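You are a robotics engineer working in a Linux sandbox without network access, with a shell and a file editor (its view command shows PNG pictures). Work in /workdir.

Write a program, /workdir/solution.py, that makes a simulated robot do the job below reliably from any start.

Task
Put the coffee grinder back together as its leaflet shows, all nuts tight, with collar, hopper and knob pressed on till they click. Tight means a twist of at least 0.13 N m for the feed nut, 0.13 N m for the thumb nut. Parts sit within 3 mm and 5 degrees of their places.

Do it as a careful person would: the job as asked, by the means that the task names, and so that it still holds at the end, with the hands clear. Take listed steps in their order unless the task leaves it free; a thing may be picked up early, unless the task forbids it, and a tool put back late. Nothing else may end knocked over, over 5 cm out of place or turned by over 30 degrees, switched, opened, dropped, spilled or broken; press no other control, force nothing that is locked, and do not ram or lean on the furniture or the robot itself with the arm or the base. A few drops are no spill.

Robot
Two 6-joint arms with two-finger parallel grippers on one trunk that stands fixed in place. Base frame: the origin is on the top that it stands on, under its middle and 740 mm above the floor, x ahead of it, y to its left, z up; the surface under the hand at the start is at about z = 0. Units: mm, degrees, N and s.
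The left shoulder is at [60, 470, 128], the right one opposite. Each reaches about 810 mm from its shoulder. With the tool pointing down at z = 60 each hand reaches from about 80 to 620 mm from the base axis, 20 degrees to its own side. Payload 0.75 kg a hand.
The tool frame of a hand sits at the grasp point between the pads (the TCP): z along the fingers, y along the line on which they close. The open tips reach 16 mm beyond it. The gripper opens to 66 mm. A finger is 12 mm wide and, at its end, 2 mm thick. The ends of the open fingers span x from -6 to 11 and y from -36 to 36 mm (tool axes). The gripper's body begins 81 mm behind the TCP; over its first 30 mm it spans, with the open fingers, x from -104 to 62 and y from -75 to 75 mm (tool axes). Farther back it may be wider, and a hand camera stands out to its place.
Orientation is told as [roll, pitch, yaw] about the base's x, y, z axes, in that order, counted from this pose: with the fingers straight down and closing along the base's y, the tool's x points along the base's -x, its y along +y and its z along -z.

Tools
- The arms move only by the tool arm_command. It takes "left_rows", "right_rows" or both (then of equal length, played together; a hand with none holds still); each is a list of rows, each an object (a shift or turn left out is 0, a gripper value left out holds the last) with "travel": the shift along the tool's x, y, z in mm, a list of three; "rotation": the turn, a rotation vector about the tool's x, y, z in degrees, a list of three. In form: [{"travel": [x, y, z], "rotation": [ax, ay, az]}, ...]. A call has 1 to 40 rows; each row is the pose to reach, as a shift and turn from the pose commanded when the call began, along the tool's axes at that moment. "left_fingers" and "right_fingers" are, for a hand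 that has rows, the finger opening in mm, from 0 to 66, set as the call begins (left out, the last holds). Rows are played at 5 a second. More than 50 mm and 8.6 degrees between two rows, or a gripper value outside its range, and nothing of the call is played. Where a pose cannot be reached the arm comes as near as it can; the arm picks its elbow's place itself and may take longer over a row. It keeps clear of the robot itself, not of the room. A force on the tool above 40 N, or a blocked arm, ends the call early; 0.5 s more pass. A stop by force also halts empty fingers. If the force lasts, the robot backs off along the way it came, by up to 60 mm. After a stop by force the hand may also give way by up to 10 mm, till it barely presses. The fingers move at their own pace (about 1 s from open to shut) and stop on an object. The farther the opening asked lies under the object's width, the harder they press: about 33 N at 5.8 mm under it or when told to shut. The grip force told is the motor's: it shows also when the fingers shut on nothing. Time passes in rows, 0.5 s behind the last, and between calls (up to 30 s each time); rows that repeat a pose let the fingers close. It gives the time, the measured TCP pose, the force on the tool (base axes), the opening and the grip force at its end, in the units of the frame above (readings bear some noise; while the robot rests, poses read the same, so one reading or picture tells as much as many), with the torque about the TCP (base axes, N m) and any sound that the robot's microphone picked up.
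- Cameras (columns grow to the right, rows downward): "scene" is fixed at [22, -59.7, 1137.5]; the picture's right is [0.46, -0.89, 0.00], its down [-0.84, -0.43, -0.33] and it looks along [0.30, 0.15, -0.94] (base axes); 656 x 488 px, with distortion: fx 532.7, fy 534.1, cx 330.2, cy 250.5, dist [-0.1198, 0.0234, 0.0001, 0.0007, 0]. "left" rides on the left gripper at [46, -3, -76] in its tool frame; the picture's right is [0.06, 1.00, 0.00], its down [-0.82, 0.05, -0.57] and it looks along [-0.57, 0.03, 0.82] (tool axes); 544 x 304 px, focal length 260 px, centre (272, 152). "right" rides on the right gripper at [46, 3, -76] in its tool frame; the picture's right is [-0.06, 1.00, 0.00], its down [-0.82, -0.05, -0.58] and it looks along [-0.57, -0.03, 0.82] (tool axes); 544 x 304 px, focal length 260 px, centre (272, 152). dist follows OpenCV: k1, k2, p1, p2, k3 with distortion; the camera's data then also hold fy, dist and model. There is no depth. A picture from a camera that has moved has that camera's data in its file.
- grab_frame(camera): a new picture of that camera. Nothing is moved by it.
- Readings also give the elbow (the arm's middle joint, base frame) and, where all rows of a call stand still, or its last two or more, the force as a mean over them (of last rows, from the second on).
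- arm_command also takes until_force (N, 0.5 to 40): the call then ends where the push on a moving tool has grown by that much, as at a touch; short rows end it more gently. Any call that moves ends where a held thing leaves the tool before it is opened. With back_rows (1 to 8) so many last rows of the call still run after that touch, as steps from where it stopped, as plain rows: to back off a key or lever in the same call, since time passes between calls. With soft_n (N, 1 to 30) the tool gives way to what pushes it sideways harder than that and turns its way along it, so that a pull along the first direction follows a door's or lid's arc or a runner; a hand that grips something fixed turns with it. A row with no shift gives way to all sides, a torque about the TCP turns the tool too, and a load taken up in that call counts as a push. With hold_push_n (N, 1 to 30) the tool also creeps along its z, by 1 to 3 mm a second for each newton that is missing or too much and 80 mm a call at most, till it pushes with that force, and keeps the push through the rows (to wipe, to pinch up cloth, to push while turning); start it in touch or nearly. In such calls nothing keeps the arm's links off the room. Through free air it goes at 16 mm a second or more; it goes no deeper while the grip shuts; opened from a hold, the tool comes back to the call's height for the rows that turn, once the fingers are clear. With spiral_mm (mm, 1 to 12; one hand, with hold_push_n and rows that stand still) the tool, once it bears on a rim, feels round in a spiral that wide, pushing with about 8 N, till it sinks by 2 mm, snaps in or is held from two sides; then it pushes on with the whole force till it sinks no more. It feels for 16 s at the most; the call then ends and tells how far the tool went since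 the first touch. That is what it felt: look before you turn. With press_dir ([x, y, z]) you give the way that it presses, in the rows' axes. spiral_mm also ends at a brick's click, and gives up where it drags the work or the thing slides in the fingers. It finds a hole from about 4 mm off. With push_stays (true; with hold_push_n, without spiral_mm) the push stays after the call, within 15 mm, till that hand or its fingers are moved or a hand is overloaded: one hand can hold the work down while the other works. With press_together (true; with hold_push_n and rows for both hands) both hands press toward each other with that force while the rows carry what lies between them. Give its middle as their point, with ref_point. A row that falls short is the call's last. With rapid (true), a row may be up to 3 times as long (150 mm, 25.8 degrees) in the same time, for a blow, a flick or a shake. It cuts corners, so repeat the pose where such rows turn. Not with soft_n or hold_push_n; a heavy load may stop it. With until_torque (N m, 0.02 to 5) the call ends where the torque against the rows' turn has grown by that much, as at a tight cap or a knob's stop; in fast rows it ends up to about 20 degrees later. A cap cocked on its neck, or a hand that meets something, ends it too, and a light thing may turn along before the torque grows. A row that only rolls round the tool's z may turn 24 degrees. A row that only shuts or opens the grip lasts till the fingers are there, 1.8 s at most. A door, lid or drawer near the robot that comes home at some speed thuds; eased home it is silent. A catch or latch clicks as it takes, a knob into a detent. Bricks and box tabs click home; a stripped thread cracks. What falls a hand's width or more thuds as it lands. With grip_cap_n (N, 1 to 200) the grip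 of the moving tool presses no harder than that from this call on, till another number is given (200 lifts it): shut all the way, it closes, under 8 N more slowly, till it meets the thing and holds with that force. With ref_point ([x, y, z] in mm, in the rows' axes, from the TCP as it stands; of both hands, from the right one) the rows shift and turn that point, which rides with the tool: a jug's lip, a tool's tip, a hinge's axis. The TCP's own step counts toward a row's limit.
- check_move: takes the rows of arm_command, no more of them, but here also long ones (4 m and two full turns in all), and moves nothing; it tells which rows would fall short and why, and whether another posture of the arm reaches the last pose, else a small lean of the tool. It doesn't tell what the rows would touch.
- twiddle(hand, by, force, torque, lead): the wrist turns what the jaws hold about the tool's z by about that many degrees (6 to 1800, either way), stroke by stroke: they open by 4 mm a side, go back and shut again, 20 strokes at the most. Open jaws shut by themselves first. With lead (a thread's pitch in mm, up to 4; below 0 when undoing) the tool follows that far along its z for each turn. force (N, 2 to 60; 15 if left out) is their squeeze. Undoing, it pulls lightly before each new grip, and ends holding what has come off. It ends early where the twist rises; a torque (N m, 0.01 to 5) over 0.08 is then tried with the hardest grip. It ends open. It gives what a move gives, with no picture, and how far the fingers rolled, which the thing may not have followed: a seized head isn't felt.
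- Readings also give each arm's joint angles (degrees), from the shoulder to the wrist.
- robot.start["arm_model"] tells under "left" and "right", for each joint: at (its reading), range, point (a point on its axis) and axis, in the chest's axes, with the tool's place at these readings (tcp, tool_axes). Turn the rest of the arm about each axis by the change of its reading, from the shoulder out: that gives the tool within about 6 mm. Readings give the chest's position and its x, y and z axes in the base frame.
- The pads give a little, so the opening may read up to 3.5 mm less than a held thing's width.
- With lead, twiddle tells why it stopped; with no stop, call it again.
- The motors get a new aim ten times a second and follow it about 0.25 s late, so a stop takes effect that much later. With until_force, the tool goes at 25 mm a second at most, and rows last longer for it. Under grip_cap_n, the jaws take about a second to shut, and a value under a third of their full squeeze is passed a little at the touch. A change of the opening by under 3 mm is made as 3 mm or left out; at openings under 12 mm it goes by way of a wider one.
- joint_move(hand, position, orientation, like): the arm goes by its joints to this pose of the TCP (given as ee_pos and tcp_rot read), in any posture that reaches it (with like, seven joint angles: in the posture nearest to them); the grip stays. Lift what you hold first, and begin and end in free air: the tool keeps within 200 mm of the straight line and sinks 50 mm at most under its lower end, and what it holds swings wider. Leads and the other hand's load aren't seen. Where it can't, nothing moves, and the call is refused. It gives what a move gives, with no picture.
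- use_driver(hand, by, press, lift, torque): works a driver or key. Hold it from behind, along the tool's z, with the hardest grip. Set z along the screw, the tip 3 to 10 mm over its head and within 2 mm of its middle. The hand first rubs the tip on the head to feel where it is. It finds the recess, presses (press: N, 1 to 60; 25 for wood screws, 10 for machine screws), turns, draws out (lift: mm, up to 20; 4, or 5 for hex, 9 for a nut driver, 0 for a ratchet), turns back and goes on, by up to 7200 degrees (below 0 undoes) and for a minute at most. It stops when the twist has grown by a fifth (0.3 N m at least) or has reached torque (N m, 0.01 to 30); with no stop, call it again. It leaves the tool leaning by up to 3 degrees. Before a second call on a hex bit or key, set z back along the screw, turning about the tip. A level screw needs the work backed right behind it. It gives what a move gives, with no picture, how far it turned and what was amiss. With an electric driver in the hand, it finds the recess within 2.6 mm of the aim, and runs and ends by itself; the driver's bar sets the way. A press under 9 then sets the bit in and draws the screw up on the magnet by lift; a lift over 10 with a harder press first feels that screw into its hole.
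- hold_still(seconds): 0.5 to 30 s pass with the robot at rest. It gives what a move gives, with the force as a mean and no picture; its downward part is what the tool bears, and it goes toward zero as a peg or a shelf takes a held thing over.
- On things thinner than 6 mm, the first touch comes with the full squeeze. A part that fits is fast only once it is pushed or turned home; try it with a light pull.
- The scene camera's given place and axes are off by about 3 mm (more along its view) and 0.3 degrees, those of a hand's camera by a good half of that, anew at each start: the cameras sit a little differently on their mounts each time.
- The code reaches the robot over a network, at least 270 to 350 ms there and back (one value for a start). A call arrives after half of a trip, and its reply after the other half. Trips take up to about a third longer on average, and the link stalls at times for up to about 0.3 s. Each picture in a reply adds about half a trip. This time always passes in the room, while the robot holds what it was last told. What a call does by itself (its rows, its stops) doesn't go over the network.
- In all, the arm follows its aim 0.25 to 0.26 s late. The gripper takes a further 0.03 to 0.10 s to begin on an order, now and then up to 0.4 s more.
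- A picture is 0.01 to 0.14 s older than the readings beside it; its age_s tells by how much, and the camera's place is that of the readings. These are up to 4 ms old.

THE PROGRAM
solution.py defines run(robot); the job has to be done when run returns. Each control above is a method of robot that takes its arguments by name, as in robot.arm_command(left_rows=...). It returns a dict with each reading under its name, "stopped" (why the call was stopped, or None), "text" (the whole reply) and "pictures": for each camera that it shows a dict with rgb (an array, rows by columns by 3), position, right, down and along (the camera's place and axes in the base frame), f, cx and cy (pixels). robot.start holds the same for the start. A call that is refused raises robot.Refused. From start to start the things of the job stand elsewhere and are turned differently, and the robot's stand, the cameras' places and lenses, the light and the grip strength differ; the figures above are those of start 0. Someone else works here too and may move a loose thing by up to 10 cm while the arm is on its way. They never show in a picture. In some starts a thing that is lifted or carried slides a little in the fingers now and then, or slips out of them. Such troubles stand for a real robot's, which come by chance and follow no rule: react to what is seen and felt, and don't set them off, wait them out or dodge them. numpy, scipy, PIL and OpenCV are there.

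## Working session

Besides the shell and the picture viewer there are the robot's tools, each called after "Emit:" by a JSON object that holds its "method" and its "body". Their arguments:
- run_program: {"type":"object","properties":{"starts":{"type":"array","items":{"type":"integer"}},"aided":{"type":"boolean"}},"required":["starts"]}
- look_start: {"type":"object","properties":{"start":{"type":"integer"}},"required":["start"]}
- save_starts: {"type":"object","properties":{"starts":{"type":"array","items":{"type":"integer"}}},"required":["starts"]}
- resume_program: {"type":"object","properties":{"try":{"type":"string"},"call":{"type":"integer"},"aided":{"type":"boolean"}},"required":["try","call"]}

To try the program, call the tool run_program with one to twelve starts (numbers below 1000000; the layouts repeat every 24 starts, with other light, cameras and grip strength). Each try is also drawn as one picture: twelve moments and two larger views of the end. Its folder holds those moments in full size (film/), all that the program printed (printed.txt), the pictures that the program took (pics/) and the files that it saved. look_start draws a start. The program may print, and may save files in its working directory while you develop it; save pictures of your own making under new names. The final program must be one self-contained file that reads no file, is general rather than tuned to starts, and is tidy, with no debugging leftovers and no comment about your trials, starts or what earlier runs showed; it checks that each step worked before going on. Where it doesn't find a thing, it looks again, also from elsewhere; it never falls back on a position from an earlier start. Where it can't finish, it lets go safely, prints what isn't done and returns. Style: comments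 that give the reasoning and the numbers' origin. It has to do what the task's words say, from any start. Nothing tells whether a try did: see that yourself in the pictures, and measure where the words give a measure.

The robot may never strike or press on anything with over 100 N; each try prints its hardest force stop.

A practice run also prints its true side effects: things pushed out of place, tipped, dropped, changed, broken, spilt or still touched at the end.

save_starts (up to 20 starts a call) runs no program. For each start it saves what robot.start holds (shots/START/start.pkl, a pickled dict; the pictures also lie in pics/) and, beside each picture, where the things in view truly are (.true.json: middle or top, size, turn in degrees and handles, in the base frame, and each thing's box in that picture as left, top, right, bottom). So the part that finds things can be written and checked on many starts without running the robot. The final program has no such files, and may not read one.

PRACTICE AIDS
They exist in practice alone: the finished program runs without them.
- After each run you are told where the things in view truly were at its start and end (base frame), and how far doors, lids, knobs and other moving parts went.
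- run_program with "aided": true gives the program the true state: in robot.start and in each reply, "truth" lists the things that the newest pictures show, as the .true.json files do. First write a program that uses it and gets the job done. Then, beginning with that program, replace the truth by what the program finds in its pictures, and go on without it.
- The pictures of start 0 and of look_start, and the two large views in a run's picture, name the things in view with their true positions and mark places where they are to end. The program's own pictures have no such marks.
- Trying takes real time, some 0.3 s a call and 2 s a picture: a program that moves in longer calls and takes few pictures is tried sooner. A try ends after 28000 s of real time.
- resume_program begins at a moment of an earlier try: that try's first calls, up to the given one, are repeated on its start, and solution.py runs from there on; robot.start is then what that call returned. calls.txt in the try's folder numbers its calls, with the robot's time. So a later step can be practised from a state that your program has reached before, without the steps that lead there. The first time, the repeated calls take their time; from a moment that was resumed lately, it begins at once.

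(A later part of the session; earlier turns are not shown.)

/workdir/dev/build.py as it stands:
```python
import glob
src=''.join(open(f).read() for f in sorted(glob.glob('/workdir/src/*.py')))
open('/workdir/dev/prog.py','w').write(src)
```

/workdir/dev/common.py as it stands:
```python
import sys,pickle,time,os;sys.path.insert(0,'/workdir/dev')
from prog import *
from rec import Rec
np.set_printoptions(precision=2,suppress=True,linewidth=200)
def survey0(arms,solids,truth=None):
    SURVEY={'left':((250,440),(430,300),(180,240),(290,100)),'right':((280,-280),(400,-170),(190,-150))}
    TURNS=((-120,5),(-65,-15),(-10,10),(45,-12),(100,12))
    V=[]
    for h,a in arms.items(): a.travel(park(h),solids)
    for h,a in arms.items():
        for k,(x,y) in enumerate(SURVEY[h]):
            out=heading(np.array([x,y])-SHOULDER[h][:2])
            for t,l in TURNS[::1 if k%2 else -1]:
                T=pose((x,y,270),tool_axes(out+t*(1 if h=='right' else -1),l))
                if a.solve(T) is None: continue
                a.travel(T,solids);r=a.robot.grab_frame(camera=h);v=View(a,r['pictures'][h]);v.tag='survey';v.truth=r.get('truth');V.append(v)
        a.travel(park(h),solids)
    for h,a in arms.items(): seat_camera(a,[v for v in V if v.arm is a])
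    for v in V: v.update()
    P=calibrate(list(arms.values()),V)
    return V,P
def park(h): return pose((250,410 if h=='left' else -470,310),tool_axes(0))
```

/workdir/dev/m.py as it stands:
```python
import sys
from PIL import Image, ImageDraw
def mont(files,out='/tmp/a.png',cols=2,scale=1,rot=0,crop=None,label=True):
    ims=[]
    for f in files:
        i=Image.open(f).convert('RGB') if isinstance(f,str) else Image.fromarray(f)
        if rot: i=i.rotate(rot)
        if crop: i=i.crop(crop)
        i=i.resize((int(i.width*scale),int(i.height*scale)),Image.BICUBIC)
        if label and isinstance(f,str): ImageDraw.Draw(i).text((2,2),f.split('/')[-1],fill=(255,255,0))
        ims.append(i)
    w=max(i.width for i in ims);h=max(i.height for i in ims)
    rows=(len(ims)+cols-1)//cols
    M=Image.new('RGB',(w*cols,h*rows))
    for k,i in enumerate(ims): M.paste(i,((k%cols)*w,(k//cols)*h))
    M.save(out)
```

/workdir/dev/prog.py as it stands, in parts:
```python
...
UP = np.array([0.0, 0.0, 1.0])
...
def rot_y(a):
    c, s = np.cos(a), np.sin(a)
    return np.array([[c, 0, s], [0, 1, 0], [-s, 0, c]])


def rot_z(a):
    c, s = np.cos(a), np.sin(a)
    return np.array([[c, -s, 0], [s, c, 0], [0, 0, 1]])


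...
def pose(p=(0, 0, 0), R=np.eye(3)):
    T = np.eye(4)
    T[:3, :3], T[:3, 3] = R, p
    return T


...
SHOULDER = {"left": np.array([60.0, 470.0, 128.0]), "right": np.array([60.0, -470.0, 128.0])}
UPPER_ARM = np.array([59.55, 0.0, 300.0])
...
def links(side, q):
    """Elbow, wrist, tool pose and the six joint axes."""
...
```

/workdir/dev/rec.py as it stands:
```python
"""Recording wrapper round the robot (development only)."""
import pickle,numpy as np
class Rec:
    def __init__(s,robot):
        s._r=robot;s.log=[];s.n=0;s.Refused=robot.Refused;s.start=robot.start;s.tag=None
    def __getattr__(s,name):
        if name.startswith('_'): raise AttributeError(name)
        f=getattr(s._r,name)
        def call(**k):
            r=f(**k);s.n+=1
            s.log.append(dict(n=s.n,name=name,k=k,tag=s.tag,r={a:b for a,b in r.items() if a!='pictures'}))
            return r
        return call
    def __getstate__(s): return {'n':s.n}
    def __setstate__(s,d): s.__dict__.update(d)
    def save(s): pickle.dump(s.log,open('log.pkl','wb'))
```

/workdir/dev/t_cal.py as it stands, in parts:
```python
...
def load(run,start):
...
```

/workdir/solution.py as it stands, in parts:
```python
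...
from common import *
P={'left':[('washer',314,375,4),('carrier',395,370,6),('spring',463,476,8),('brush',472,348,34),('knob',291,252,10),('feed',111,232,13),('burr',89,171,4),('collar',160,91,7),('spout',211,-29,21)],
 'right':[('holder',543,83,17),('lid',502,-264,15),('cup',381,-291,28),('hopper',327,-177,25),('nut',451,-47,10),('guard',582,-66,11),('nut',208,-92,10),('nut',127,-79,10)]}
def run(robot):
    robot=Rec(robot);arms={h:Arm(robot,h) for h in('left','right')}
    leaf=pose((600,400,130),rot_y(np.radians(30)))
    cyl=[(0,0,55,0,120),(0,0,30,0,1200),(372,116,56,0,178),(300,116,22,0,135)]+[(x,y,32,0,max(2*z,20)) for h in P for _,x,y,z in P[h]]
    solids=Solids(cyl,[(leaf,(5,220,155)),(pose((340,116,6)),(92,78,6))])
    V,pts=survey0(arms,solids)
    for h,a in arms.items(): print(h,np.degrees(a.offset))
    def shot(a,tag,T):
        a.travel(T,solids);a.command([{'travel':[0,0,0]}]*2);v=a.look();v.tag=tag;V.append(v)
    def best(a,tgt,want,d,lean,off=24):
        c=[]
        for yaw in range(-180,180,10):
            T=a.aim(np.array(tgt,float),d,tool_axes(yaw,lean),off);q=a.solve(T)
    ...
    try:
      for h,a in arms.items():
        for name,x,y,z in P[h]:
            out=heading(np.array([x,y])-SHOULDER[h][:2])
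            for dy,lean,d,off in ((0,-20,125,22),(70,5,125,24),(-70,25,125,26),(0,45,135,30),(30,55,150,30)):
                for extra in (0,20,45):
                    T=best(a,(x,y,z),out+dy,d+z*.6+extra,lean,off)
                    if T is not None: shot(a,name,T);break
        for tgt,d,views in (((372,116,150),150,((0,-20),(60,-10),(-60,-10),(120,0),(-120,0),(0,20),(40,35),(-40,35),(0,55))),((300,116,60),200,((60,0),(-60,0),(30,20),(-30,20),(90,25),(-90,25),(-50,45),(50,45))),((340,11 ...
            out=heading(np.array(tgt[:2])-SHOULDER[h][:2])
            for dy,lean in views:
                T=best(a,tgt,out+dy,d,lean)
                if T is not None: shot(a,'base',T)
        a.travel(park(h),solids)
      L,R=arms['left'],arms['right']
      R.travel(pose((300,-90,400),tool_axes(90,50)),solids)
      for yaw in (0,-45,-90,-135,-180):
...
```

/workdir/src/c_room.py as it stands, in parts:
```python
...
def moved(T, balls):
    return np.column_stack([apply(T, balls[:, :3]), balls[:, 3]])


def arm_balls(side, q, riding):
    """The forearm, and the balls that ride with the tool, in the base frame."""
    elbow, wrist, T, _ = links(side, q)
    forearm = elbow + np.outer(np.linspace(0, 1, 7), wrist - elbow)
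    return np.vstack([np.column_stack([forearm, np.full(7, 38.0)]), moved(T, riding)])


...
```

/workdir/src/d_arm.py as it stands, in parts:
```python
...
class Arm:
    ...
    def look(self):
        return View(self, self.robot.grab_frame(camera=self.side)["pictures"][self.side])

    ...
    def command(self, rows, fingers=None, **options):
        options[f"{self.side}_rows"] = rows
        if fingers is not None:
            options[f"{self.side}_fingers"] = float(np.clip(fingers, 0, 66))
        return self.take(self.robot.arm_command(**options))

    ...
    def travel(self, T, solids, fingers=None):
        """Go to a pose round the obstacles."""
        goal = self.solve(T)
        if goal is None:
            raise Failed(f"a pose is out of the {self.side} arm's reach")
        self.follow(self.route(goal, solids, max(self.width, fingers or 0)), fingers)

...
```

Emit:
{"method": "run_program", "body": {"starts": [5], "aided": true}}

```text
start 5: the program crashed; ended at 314 s after 137 calls; force stops 1, the hardest at 48 N; side effects: none; picture: runs/012_start5/film.png
truly, at the start (base frame, mm): grinder motor base middle [340.0, 116.0, 88.0], turned 18.0 degrees; thrust washer middle [314.0, 375.0, 4.0], turned -159.0 degrees; burr carrier middle [395.0, 370.0, 6.0], turned 51.0 degrees; lower burr middle [89.0, 171.0, 4.0], turned 99.0 degrees; die spring middle [463.0, 476.0, 8.0], turned 57.0 degrees; upper burr holder middle [543.0, 83.0, 17.0], turned -51.0 degrees; bean guard middle [582.0, -66.0, 11.0], turned -122.0 degrees; hopper lid middle [502.0, -264.0, 15.0], turned -121.0 degrees; grounds spout middle [211.0, -29.0, 21.0], turned 160.0 degrees; cleaning brush middle [472.0, 348.0, 34.0], turned 39.0 degrees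; dosing cup middle [381.0, -291.0, 28.0], turned 94.0 degrees; feed nut middle [111.0, 232.0, 13.0], turned -128.0 degrees; thumb nut middle [127.0, -79.0, 10.0], turned -65.0 degrees; thumb nut middle [451.0, -47.0, 10.0], turned -39.0 degrees; thumb nut middle [208.0, -92.0, 10.0], turned 130.0 degrees; grind collar middle [160.0, 91.0, 7.0], turned -150.0 degrees
truly, at the end (base frame, mm): grinder motor base middle [340.0, 115.0, 88.0], turned 18.0 degrees; thrust washer middle [314.0, 375.0, 4.0], turned -159.0 degrees; burr carrier middle [395.0, 370.0, 6.0], turned 51.0 degrees; lower burr middle [89.0, 171.0, 4.0], turned 99.0 degrees; upper burr holder middle [543.0, 83.0, 17.0], turned -51.0 degrees; bean guard middle [582.0, -66.0, 11.0], turned -122.0 degrees; hopper lid middle [502.0, -264.0, 15.0], turned -121.0 degrees; grounds spout middle [211.0, -29.0, 21.0], turned 160.0 degrees; cleaning brush middle [472.0, 348.0, 34.0], turned 39.0 degrees; dosing cup middle [381.0, -291.0, 28.0], turned 94.0 degrees; feed nut middle [111.0, 232.0, 13.0], turned -128.0 degrees; thumb nut middle [127.0, -79.0, 10.0], turned -65.0 degrees; thumb nut middle [451.0, -47.0, 10.0], turned -39.0 degrees; thumb nut middle [208.0, -92.0, 10.0], turned 130.0 degrees; grind collar middle [160.0, 91.0, 7.0], turned -150.0 degrees; bean hopper middle [299.0, -159.0, 30.0], turned 52.0 degrees
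left [ 0.36 -0.39 -0.06 -2.88 -1.27 -1.25]
right [-0.28 -0.26  0.24 -0.75  0.64 -3.23]
137 53
Traceback (most recent call last):
  File "solution.py", line 27, in run
    if T is not None: shot(a,name,T);break
                      ~~~~^^^^^^^^^^
  File "solution.py", line 13, in shot
    a.travel(T,solids);a.command([{'travel':[0,0,0]}]*2);v=a.look();v.tag=tag;V.append(v)
    ~~~~~~~~^^^^^^^^^^
  File "/workdir/dev/prog.py", line 567, in travel
    self.follow(self.route(goal, solids, max(self.width, fingers or 0)), fingers)
    ~~~~~~~~~~~^^^^^^^^^^^^^^^^^^^^^^^^^^^^^^^^^^^^^^^^^^^^^^^^^^^^^^^^^^^^^^^^^^
  File "/workdir/dev/prog.py", line 560, in follow
    raise Stopped(reply["stopped"])
prog.Stopped: stopped in row 15 (left hand): the force on the tool passed its limit at 48 N (the readings are from after the stop); the commanded pose is now the measured one
```

```bash
cd /workdir; python - <<'E'
import sys;sys.path.insert(0,'dev')
from common import *
L=pickle.load(open('runs/012_start5/log.pkl','rb'))
for l in L[-7:]:
    if l['name']=='arm_command': print(len(l['k']['left_rows']),l['r']['left_ee_pos'],l['r']['left_tcp_rot'],l['r']['left_joint angles'],l['r']['left_wrist_force'],l['r']['left_elbow'])
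print(L[-1]['r']['text'])
arms,V,P=pickle.load(open('runs/012_start5/views.pkl','rb'))
print([v.tag for v in V[30:]])
from m import mont
mont([v.rgb for v in V[-6:]]+['runs/012_start5/film/'+sorted(os.listdir('runs/012_start5/film'))[-1]],cols=3,scale=0.9)
print(os.listdir('runs/012_start5/film'))
E
```

```text
2 [446.9, 429.4, 36.4] [-0.8, -53.5, -83.1] [-17.8, 25.5, 0.0, 111.1, 56.1, 71.4, -134.3] [-1.5, 1.7, 4.2] [234.1, 525.9, 373.1]
16 [396.6, 339.5, 119.4] [-35.3, -13.0, -40.4] [2.8, 10.9, 0.0, 105.4, 35.2, 80.4, -53.1] [2.2, 1.0, 3.9] [174.9, 464.0, 411.1]
16 [307.6, 272.9, 54.8] [2.7, 19.7, 7.9] [32.0, 12.3, 0.0, 111.3, 10.9, 73.8, 34.7] [4.8, 15.0, 12.1] [164.0, 405.1, 407.9]
2 [307.3, 272.9, 54.6] [2.8, 19.7, 8.2] [32.0, 12.3, 0.0, 111.3, 10.9, 73.8, 35.0] [4.0, 14.4, 11.2] [164.0, 405.1, 407.9]
16 [281.0, 238.3, 109.5] [0.0, -7.0, 28.5] [50.6, -3.5, 0.0, 117.8, -7.6, 64.6, 82.3] [-3.2, 4.0, 0.0] [86.1, 437.9, 431.1]
t: 313.9
left_ee_pos: [281.0, 238.3, 109.5]
left_tcp_rot: [0.0, -7.0, 28.5]
left_wrist_force: [-3.2, 4.0, 0.0]
left_torque: [-0.56, -0.36, -0.03]
left_gripper_width: 65.1
left_gripper_force: 0.1
left_joint angles: [50.6, -3.5, 0.0, 117.8, -7.6, 64.6, 82.3]
left_elbow: [86.1, 437.9, 431.1]
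right_ee_pos: [244.0, -470.8, 313.2]
right_tcp_rot: [0.1, -0.7, -0.4]
right_wrist_force: [-0.1, 0.6, -0.3]
right_torque: [0.0, -0.01, -0.02]
right_gripper_width: 66.0
right_gripper_force: 0.0
right_joint angles: [-0.3, -30.8, 0.0, 102.0, 0.1, 108.1, 0.1]
right_elbow: [-42.2, -470.0, 416.0]
left joints allow a turn about the tool's z of: [250.0, -90.0]
chest position: [-0.1, 0.3, 128.0]
chest axes: [[1.0, -0.0001, 0.0001], [0.0001, 1.0, 0.0], [-0.0001, 0.0, 1.0]]
stops so far: 1, the hardest at 48 N
stopped in row 15 (left hand): the force on the tool passed its limit at 48 N (the readings are from after the stop); the commanded pose is now the measured one
['survey', 'survey', 'survey', 'survey', 'survey', 'washer', 'washer', 'washer', 'washer', 'carrier', 'carrier', 'carrier', 'carrier', 'spring', 'spring', 'spring', 'spring', 'brush', 'brush', 'brush', 'brush', 'brush', 'knob']
['02_45s.png', '03_69s.png', '10_272s.png', '05_119s.png', '07_158s.png', '00_0s.png', '09_231s.png', '01_21s.png', '11_314s.png', '04_93s.png', '08_193s.png', '06_135s.png']
```

View /workdir/runs/012_start5/film.png

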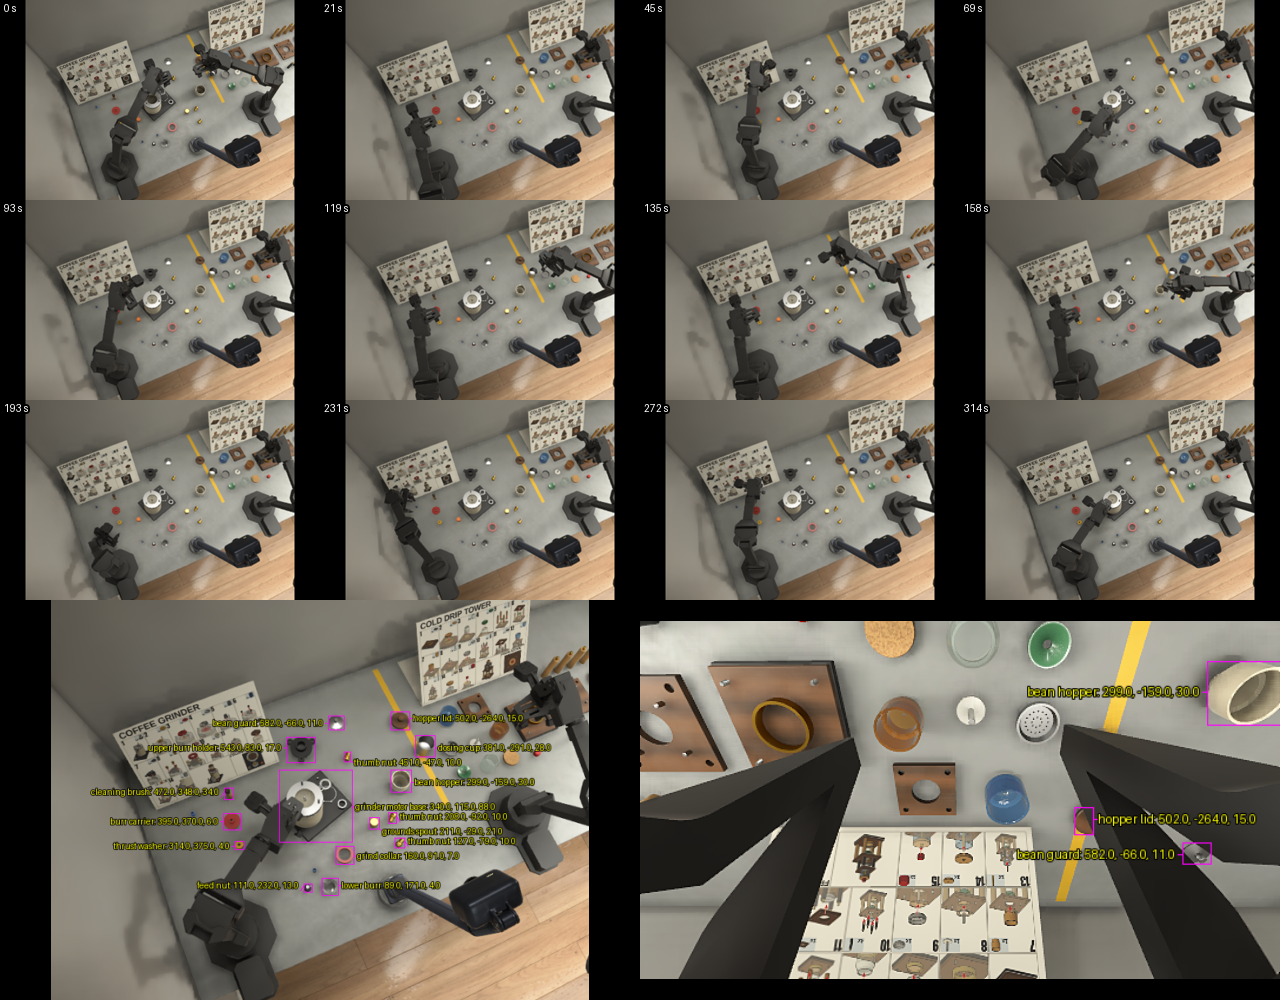

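```bash
cd /workdir; sed -i 's/(372,116,56,0,178),(300,116,22,0,135)/(330,146,58,0,178),(352,78,24,0,135)/; s/pose((340,116,6)),(92,78,6)/upright(340,116,6,18),(78,92,6)/; s/((372,116,150),150/((330,146,150),150/; s/((300,116,60),200/((355,68,60),200/; s/(.hopper.,327,-177,25)/("hopper",299,-159,30)/' solution.py; grep -n "330,146" solution.py | cut -c1-150
```

```text
8:    cyl=[(0,0,55,0,120),(0,0,30,0,1200),(330,146,58,0,178),(352,78,24,0,135)]+[(x,y,32,0,max(2*z,20)) for h in P for _,x,y,z in P[h]]
28:        for tgt,d,views in (((330,146,150),150,((0,-20),(60,-10),(-60,-10),(120,0),(-120,0),(0,20),(40,35),(-40,35),(0,55))),((355,68,60),200,((60,
```

Emit:
{"method": "run_program", "body": {"starts": [5]}}

```text
start 5: the program crashed; ended at 336 s after 144 calls; force stops 0; side effects: none; picture: runs/013_start5/film.png
truly, at the start (base frame, mm): grinder motor base middle [340.0, 116.0, 88.0], turned 18.0 degrees; thrust washer middle [314.0, 375.0, 4.0], turned -159.0 degrees; burr carrier middle [395.0, 370.0, 6.0], turned 51.0 degrees; lower burr middle [89.0, 171.0, 4.0], turned 99.0 degrees; die spring middle [463.0, 476.0, 8.0], turned 57.0 degrees; upper burr holder middle [543.0, 83.0, 17.0], turned -51.0 degrees; bean guard middle [582.0, -66.0, 11.0], turned -122.0 degrees; hopper lid middle [502.0, -264.0, 15.0], turned -121.0 degrees; grounds spout middle [211.0, -29.0, 21.0], turned 160.0 degrees; cleaning brush middle [472.0, 348.0, 34.0], turned 39.0 degrees; dosing cup middle [381.0, -291.0, 28.0], turned 94.0 degrees; feed nut middle [111.0, 232.0, 13.0], turned -128.0 degrees; thumb nut middle [127.0, -79.0, 10.0], turned -65.0 degrees; thumb nut middle [451.0, -47.0, 10.0], turned -39.0 degrees; thumb nut middle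 [208.0, -92.0, 10.0], turned 130.0 degrees; grind collar middle [160.0, 91.0, 7.0], turned -150.0 degrees
truly, at the end (base frame, mm): grinder motor base middle [340.0, 116.0, 88.0], turned 18.0 degrees; thrust washer middle [328.0, 441.0, 4.0], turned -159.0 degrees; burr carrier middle [395.0, 370.0, 6.0], turned 51.0 degrees; lower burr middle [89.0, 171.0, 4.0], turned 99.0 degrees; die spring middle [150.0, 290.0, 8.0], turned 157.0 degrees; upper burr holder middle [543.0, 83.0, 17.0], turned -51.0 degrees; bean guard middle [582.0, -66.0, 11.0], turned -122.0 degrees; hopper lid middle [502.0, -264.0, 15.0], turned -121.0 degrees; grounds spout middle [211.0, -29.0, 21.0], turned 160.0 degrees; cleaning brush middle [472.0, 348.0, 34.0], turned 39.0 degrees; dosing cup middle [381.0, -291.0, 28.0], turned 94.0 degrees; feed nut middle [111.0, 232.0, 13.0], turned -128.0 degrees; thumb nut middle [127.0, -79.0, 10.0], turned -65.0 degrees; thumb nut middle [451.0, -47.0, 10.0], turned -39.0 degrees; thumb nut middle [208.0, -92.0, 10.0], turned 130.0 degrees; grind collar middle [160.0, 91.0, 7.0], turned -150.0 degrees
left [ 0.43 -0.31 -0.05 -2.9  -1.28 -1.19]
right [-0.34 -0.09  0.5  -0.76  0.25 -3.28]
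144 55
Traceback (most recent call last):
  File "solution.py", line 27, in run
    if T is not None: shot(a,name,T);break
                      ~~~~^^^^^^^^^^
  File "solution.py", line 13, in shot
    a.travel(T,solids);a.command([{'travel':[0,0,0]}]*2);v=a.look();v.tag=tag;V.append(v)
    ~~~~~~~~^^^^^^^^^^
  File "/workdir/dev/prog.py", line 567, in travel
    self.follow(self.route(goal, solids, max(self.width, fingers or 0)), fingers)
    ~~~~~~~~~~~^^^^^^^^^^^^^^^^^^^^^^^^^^^^^^^^^^^^^^^^^^^^^^^^^^^^^^^^^^^^^^^^^^
  File "/workdir/dev/prog.py", line 560, in follow
    raise Stopped(reply["stopped"])
prog.Stopped: stopped in row 9 (left hand): the arm was blocked (upper arm on something outside); the commanded pose is now the measured one
```

```bash
cd /workdir; python - <<'E'
import sys;sys.path.insert(0,'dev')
from common import *
L=pickle.load(open('runs/013_start5/log.pkl','rb'))
for l in L[-7:]:
    if l['name']=='arm_command': print(len(l['k']['left_rows']),l['r']['left_ee_pos'],l['r']['left_tcp_rot'],l['r']['left_joint angles'],l['r']['left_wrist_force'],l['r']['left_elbow'])
arms,V,P=pickle.load(open('runs/013_start5/views.pkl','rb'))
print([v.tag for v in V[30:]])
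from m import mont
mont([v.rgb for v in V if v.tag!='survey'],cols=4,scale=0.85,rot=180)
E
```

```text
2 [258.5, 266.8, 92.3] [3.0, -5.2, -12.9] [49.5, -9.1, 0.0, 127.5, -6.4, 59.5, 39.8] [0.2, -0.2, 4.3] [67.0, 461.0, 434.0]
30 [302.1, 299.9, 53.2] [-1.1, -23.1, -113.7] [19.9, 0.6, 0.0, 128.8, 27.7, 56.7, -110.7] [0.5, -0.3, 4.9] [119.0, 449.2, 427.0]
2 [301.7, 300.1, 52.8] [-1.1, -23.1, -113.6] [19.9, 0.6, 0.0, 128.9, 27.8, 56.6, -110.8] [0.2, -1.4, 5.0] [119.0, 449.2, 427.0]
23 [274.7, 314.2, 100.0] [21.0, -22.6, -55.2] [50.2, -26.3, 0.0, 146.6, -30.7, 39.6, 19.6] [5.8, -6.2, 0.9] [8.9, 530.9, 422.9]
22 [256.5, 289.5, 110.5] [10.1, -41.9, -38.8] [60.1, -32.6, 0.0, 153.9, -49.7, 31.8, 62.2] [0.1, 5.6, -2.3] [5.1, 567.1, 412.8]
['survey', 'survey', 'survey', 'survey', 'survey', 'washer', 'washer', 'washer', 'washer', 'carrier', 'carrier', 'carrier', 'carrier', 'spring', 'spring', 'spring', 'spring', 'brush', 'brush', 'brush', 'brush', 'brush', 'knob', 'knob', 'knob']
```

View /tmp/a.png

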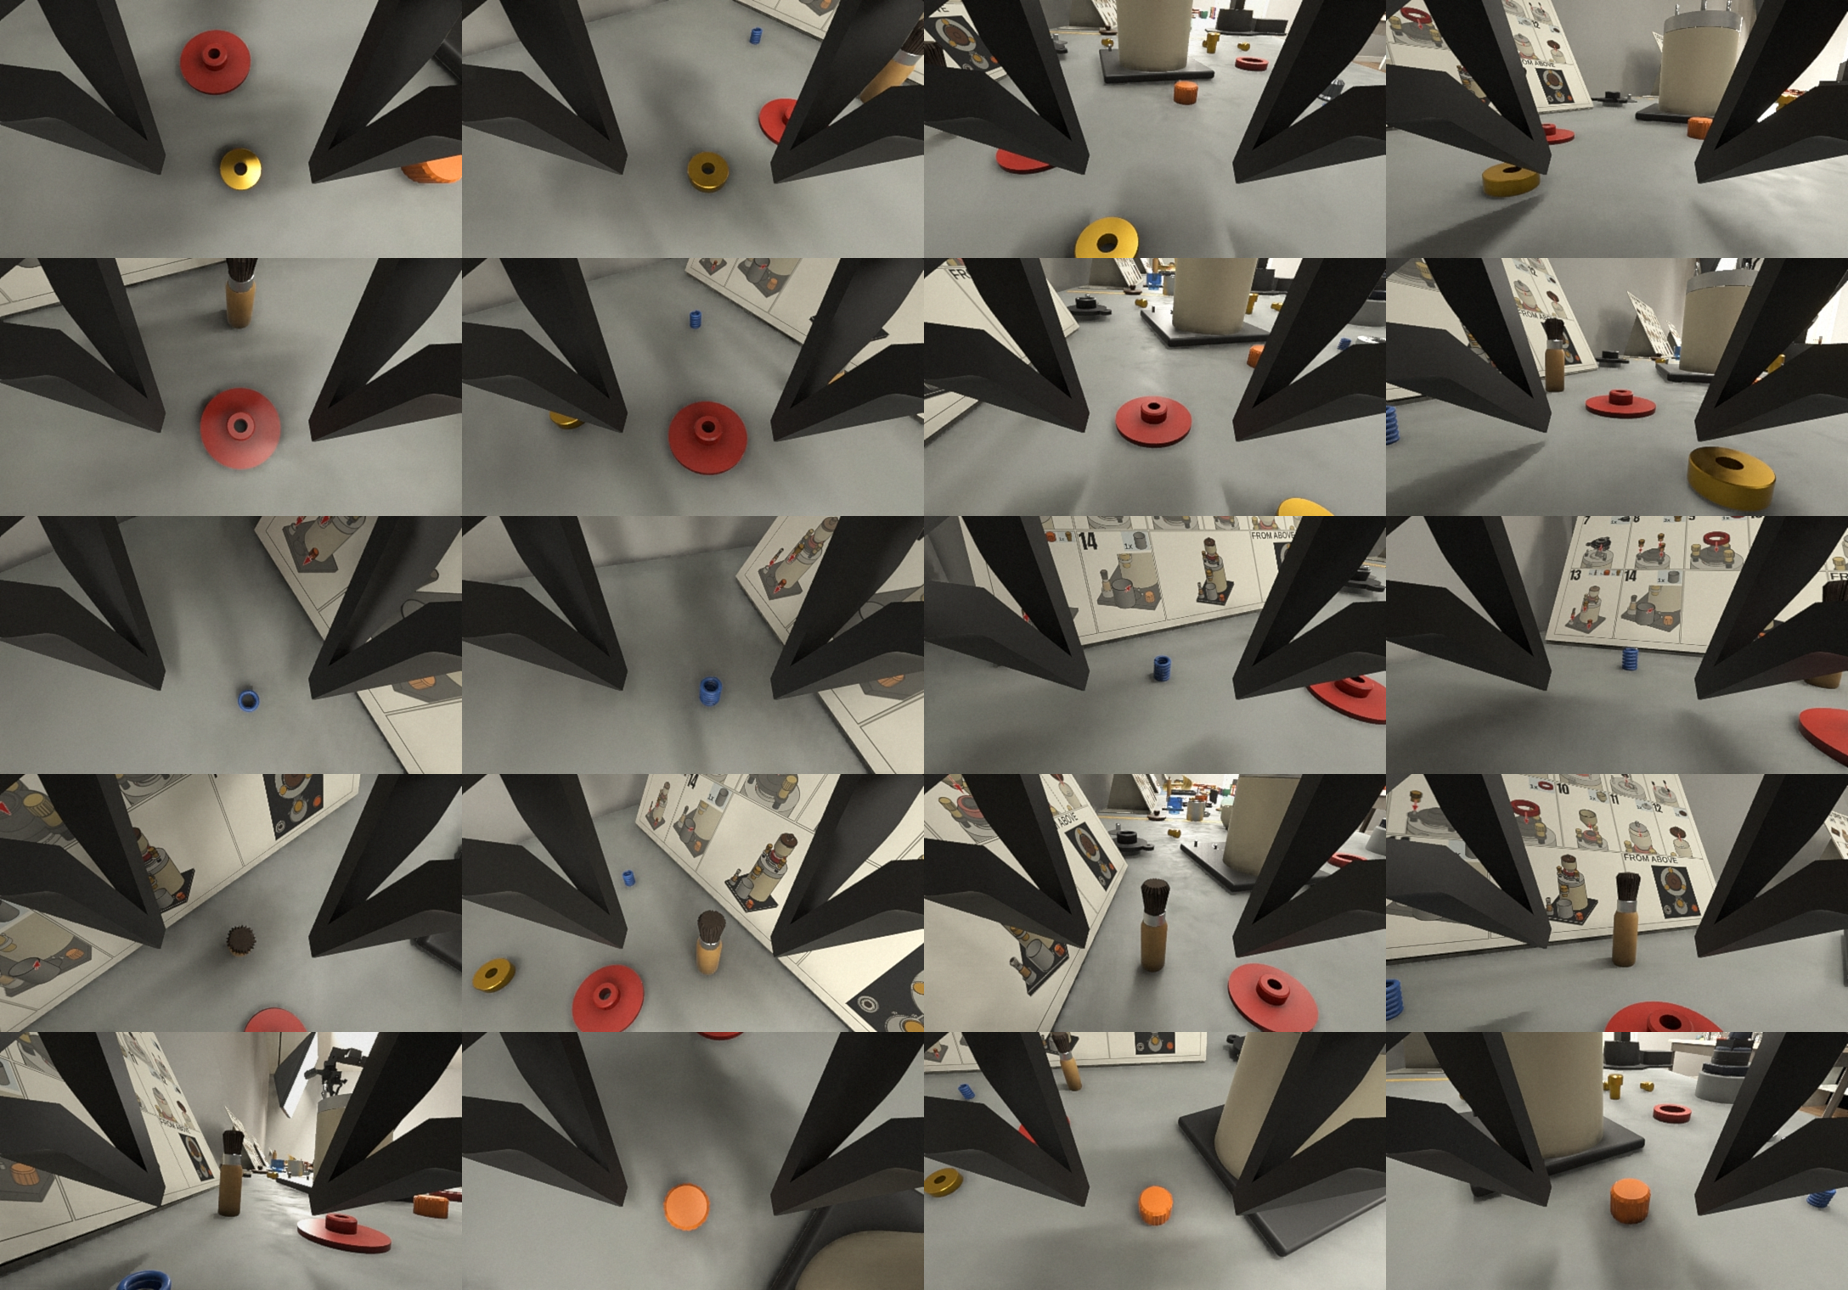

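```bash
cd /workdir; python - <<'E'
p='src/c_room.py';s=open(p).read()
s=s.replace('''    """The forearm, and the balls that ride with the tool, in the base frame."""
    elbow, wrist, T, _ = links(side, q)
    forearm = elbow + np.outer(np.linspace(0, 1, 7), wrist - elbow)
    return np.vstack([np.column_stack([forearm, np.full(7, 38.0)]), moved(T, riding)])
''','''    """The upper arm's knee, the forearm and what rides with the tool, in the base frame."""
    elbow, wrist, T, _ = links(side, q)
    knee = SHOULDER[side] + rot_z(q[0]) @ rot_y(q[1]) @ (UPPER_ARM * UP)
    middles = np.vstack([knee, elbow + np.outer(np.linspace(0, 1, 7), wrist - elbow)])
    return np.vstack([np.column_stack([middles, np.full(8, 38.0)]), moved(T, riding)])
''')
open(p,'w').write(s)
p='solution.py';s=open(p).read()
s=s.replace("[(leaf,(5,220,155)),","[(leaf,(5,220,155)),(pose((300,715,400)),(900,100,900)),(pose((810,0,400)),(100,900,900)),")
s=s.replace("[('washer',314,375,4),('carrier',395,370,6),('spring',463,476,8),('brush',472,348,34),('knob',291,252,10),","[")
s=s.replace("cyl=[","cyl=[(472,348,20,0,70),(395,370,30,0,20),(291,252,20,0,22),")
s=s.replace("        a.travel(T,solids);a.command([{'travel':[0,0,0]}]*2);v=a.look();v.tag=tag;V.append(v)","        try: a.travel(T,solids);a.command([{'travel':[0,0,0]}]*2);v=a.look();v.tag=tag;V.append(v)\n        except Failed as e: print(tag,e,a.reply[a.side+'_joint angles'])")
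open(p,'w').write(s)
E
python dev/build.py
```

```text
(no output)
```

Emit:
{"method": "run_program", "body": {"starts": [5]}}

```text
start 5: the program ran to its end; ended at 845 s after 336 calls; force stops 0; side effects: none; picture: runs/014_start5/film.png
truly, at the start (base frame, mm): grinder motor base middle [340.0, 116.0, 88.0], turned 18.0 degrees; thrust washer middle [314.0, 375.0, 4.0], turned -159.0 degrees; burr carrier middle [395.0, 370.0, 6.0], turned 51.0 degrees; lower burr middle [89.0, 171.0, 4.0], turned 99.0 degrees; die spring middle [463.0, 476.0, 8.0], turned 57.0 degrees; upper burr holder middle [543.0, 83.0, 17.0], turned -51.0 degrees; bean guard middle [582.0, -66.0, 11.0], turned -122.0 degrees; hopper lid middle [502.0, -264.0, 15.0], turned -121.0 degrees; grounds spout middle [211.0, -29.0, 21.0], turned 160.0 degrees; cleaning brush middle [472.0, 348.0, 34.0], turned 39.0 degrees; dosing cup middle [381.0, -291.0, 28.0], turned 94.0 degrees; feed nut middle [111.0, 232.0, 13.0], turned -128.0 degrees; thumb nut middle [127.0, -79.0, 10.0], turned -65.0 degrees; thumb nut middle [451.0, -47.0, 10.0], turned -39.0 degrees; thumb nut middle [208.0, -92.0, 10.0], turned 130.0 degrees; grind collar middle [160.0, 91.0, 7.0], turned -150.0 degrees
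truly, at the end (base frame, mm): grinder motor base middle [340.0, 116.0, 88.0], turned 18.0 degrees; burr carrier middle [395.0, 370.0, 6.0], turned 51.0 degrees; lower burr middle [89.0, 171.0, 4.0], turned 99.0 degrees; die spring middle [150.0, 290.0, 8.0], turned 157.0 degrees; upper burr holder middle [542.0, 84.0, 17.0], turned -45.0 degrees; bean guard middle [582.0, -66.0, 11.0], turned -122.0 degrees; hopper lid middle [502.0, -264.0, 15.0], turned -121.0 degrees; grounds spout middle [211.0, -29.0, 21.0], turned 160.0 degrees; cleaning brush middle [472.0, 348.0, 34.0], turned 39.0 degrees; dosing cup middle [381.0, -291.0, 28.0], turned 94.0 degrees; feed nut middle [186.0, 237.0, 13.0], turned -99.0 degrees; thumb nut middle [127.0, -79.0, 10.0], turned -65.0 degrees; thumb nut middle [451.0, -47.0, 10.0], turned -39.0 degrees; thumb nut middle [208.0, -92.0, 10.0], turned 130.0 degrees; grind collar middle [160.0, 91.0, 7.0], turned -150.0 degrees; bean hopper middle [299.0, -159.0, 30.0], turned 52.0 degrees
left [ 0.36 -0.35 -0.16 -2.88 -1.14 -1.26]
right [-0.35 -0.32  0.46 -0.68  0.43 -3.36]
spout the left arm finds no free way [41.7, 3.1, 0.0, 143.6, 72.0, 43.7, -132.6]
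base the left arm finds no free way [71.7, 39.0, 0.0, 52.3, -26.2, 99.4, 108.1]
base the left arm finds no free way [71.7, 39.0, 0.0, 52.3, -26.2, 99.4, 108.1]
336 112
```

```bash
cd /workdir; python - <<'E'
import sys;sys.path.insert(0,'dev')
from common import *
arms,V,P=pickle.load(open('runs/014_start5/views.pkl','rb'))
from m import mont
C=[v for v in V if v.tag not in('survey','base','gripper')]
print([v.tag for v in C])
mont([v.rgb for v in C],cols=8,scale=1,rot=180,crop=(162,70,382,300))
mont([v.rgb for v in V if v.tag in('base','gripper')],out='/tmp/b.png',cols=5,scale=0.68,rot=180)
E
```

```text
['feed', 'feed', 'feed', 'feed', 'feed', 'burr', 'burr', 'burr', 'burr', 'collar', 'collar', 'collar', 'collar', 'spout', 'spout', 'spout', 'holder', 'holder', 'lid', 'lid', 'lid', 'lid', 'lid', 'cup', 'cup', 'cup', 'cup', 'cup', 'hopper', 'hopper', 'hopper', 'hopper', 'hopper', 'nut', 'nut', 'nut', 'nut', 'guard', 'guard', 'guard', 'guard', 'nut', 'nut', 'nut', 'nut', 'nut', 'nut', 'nut', 'nut', 'nut', 'nut']
```

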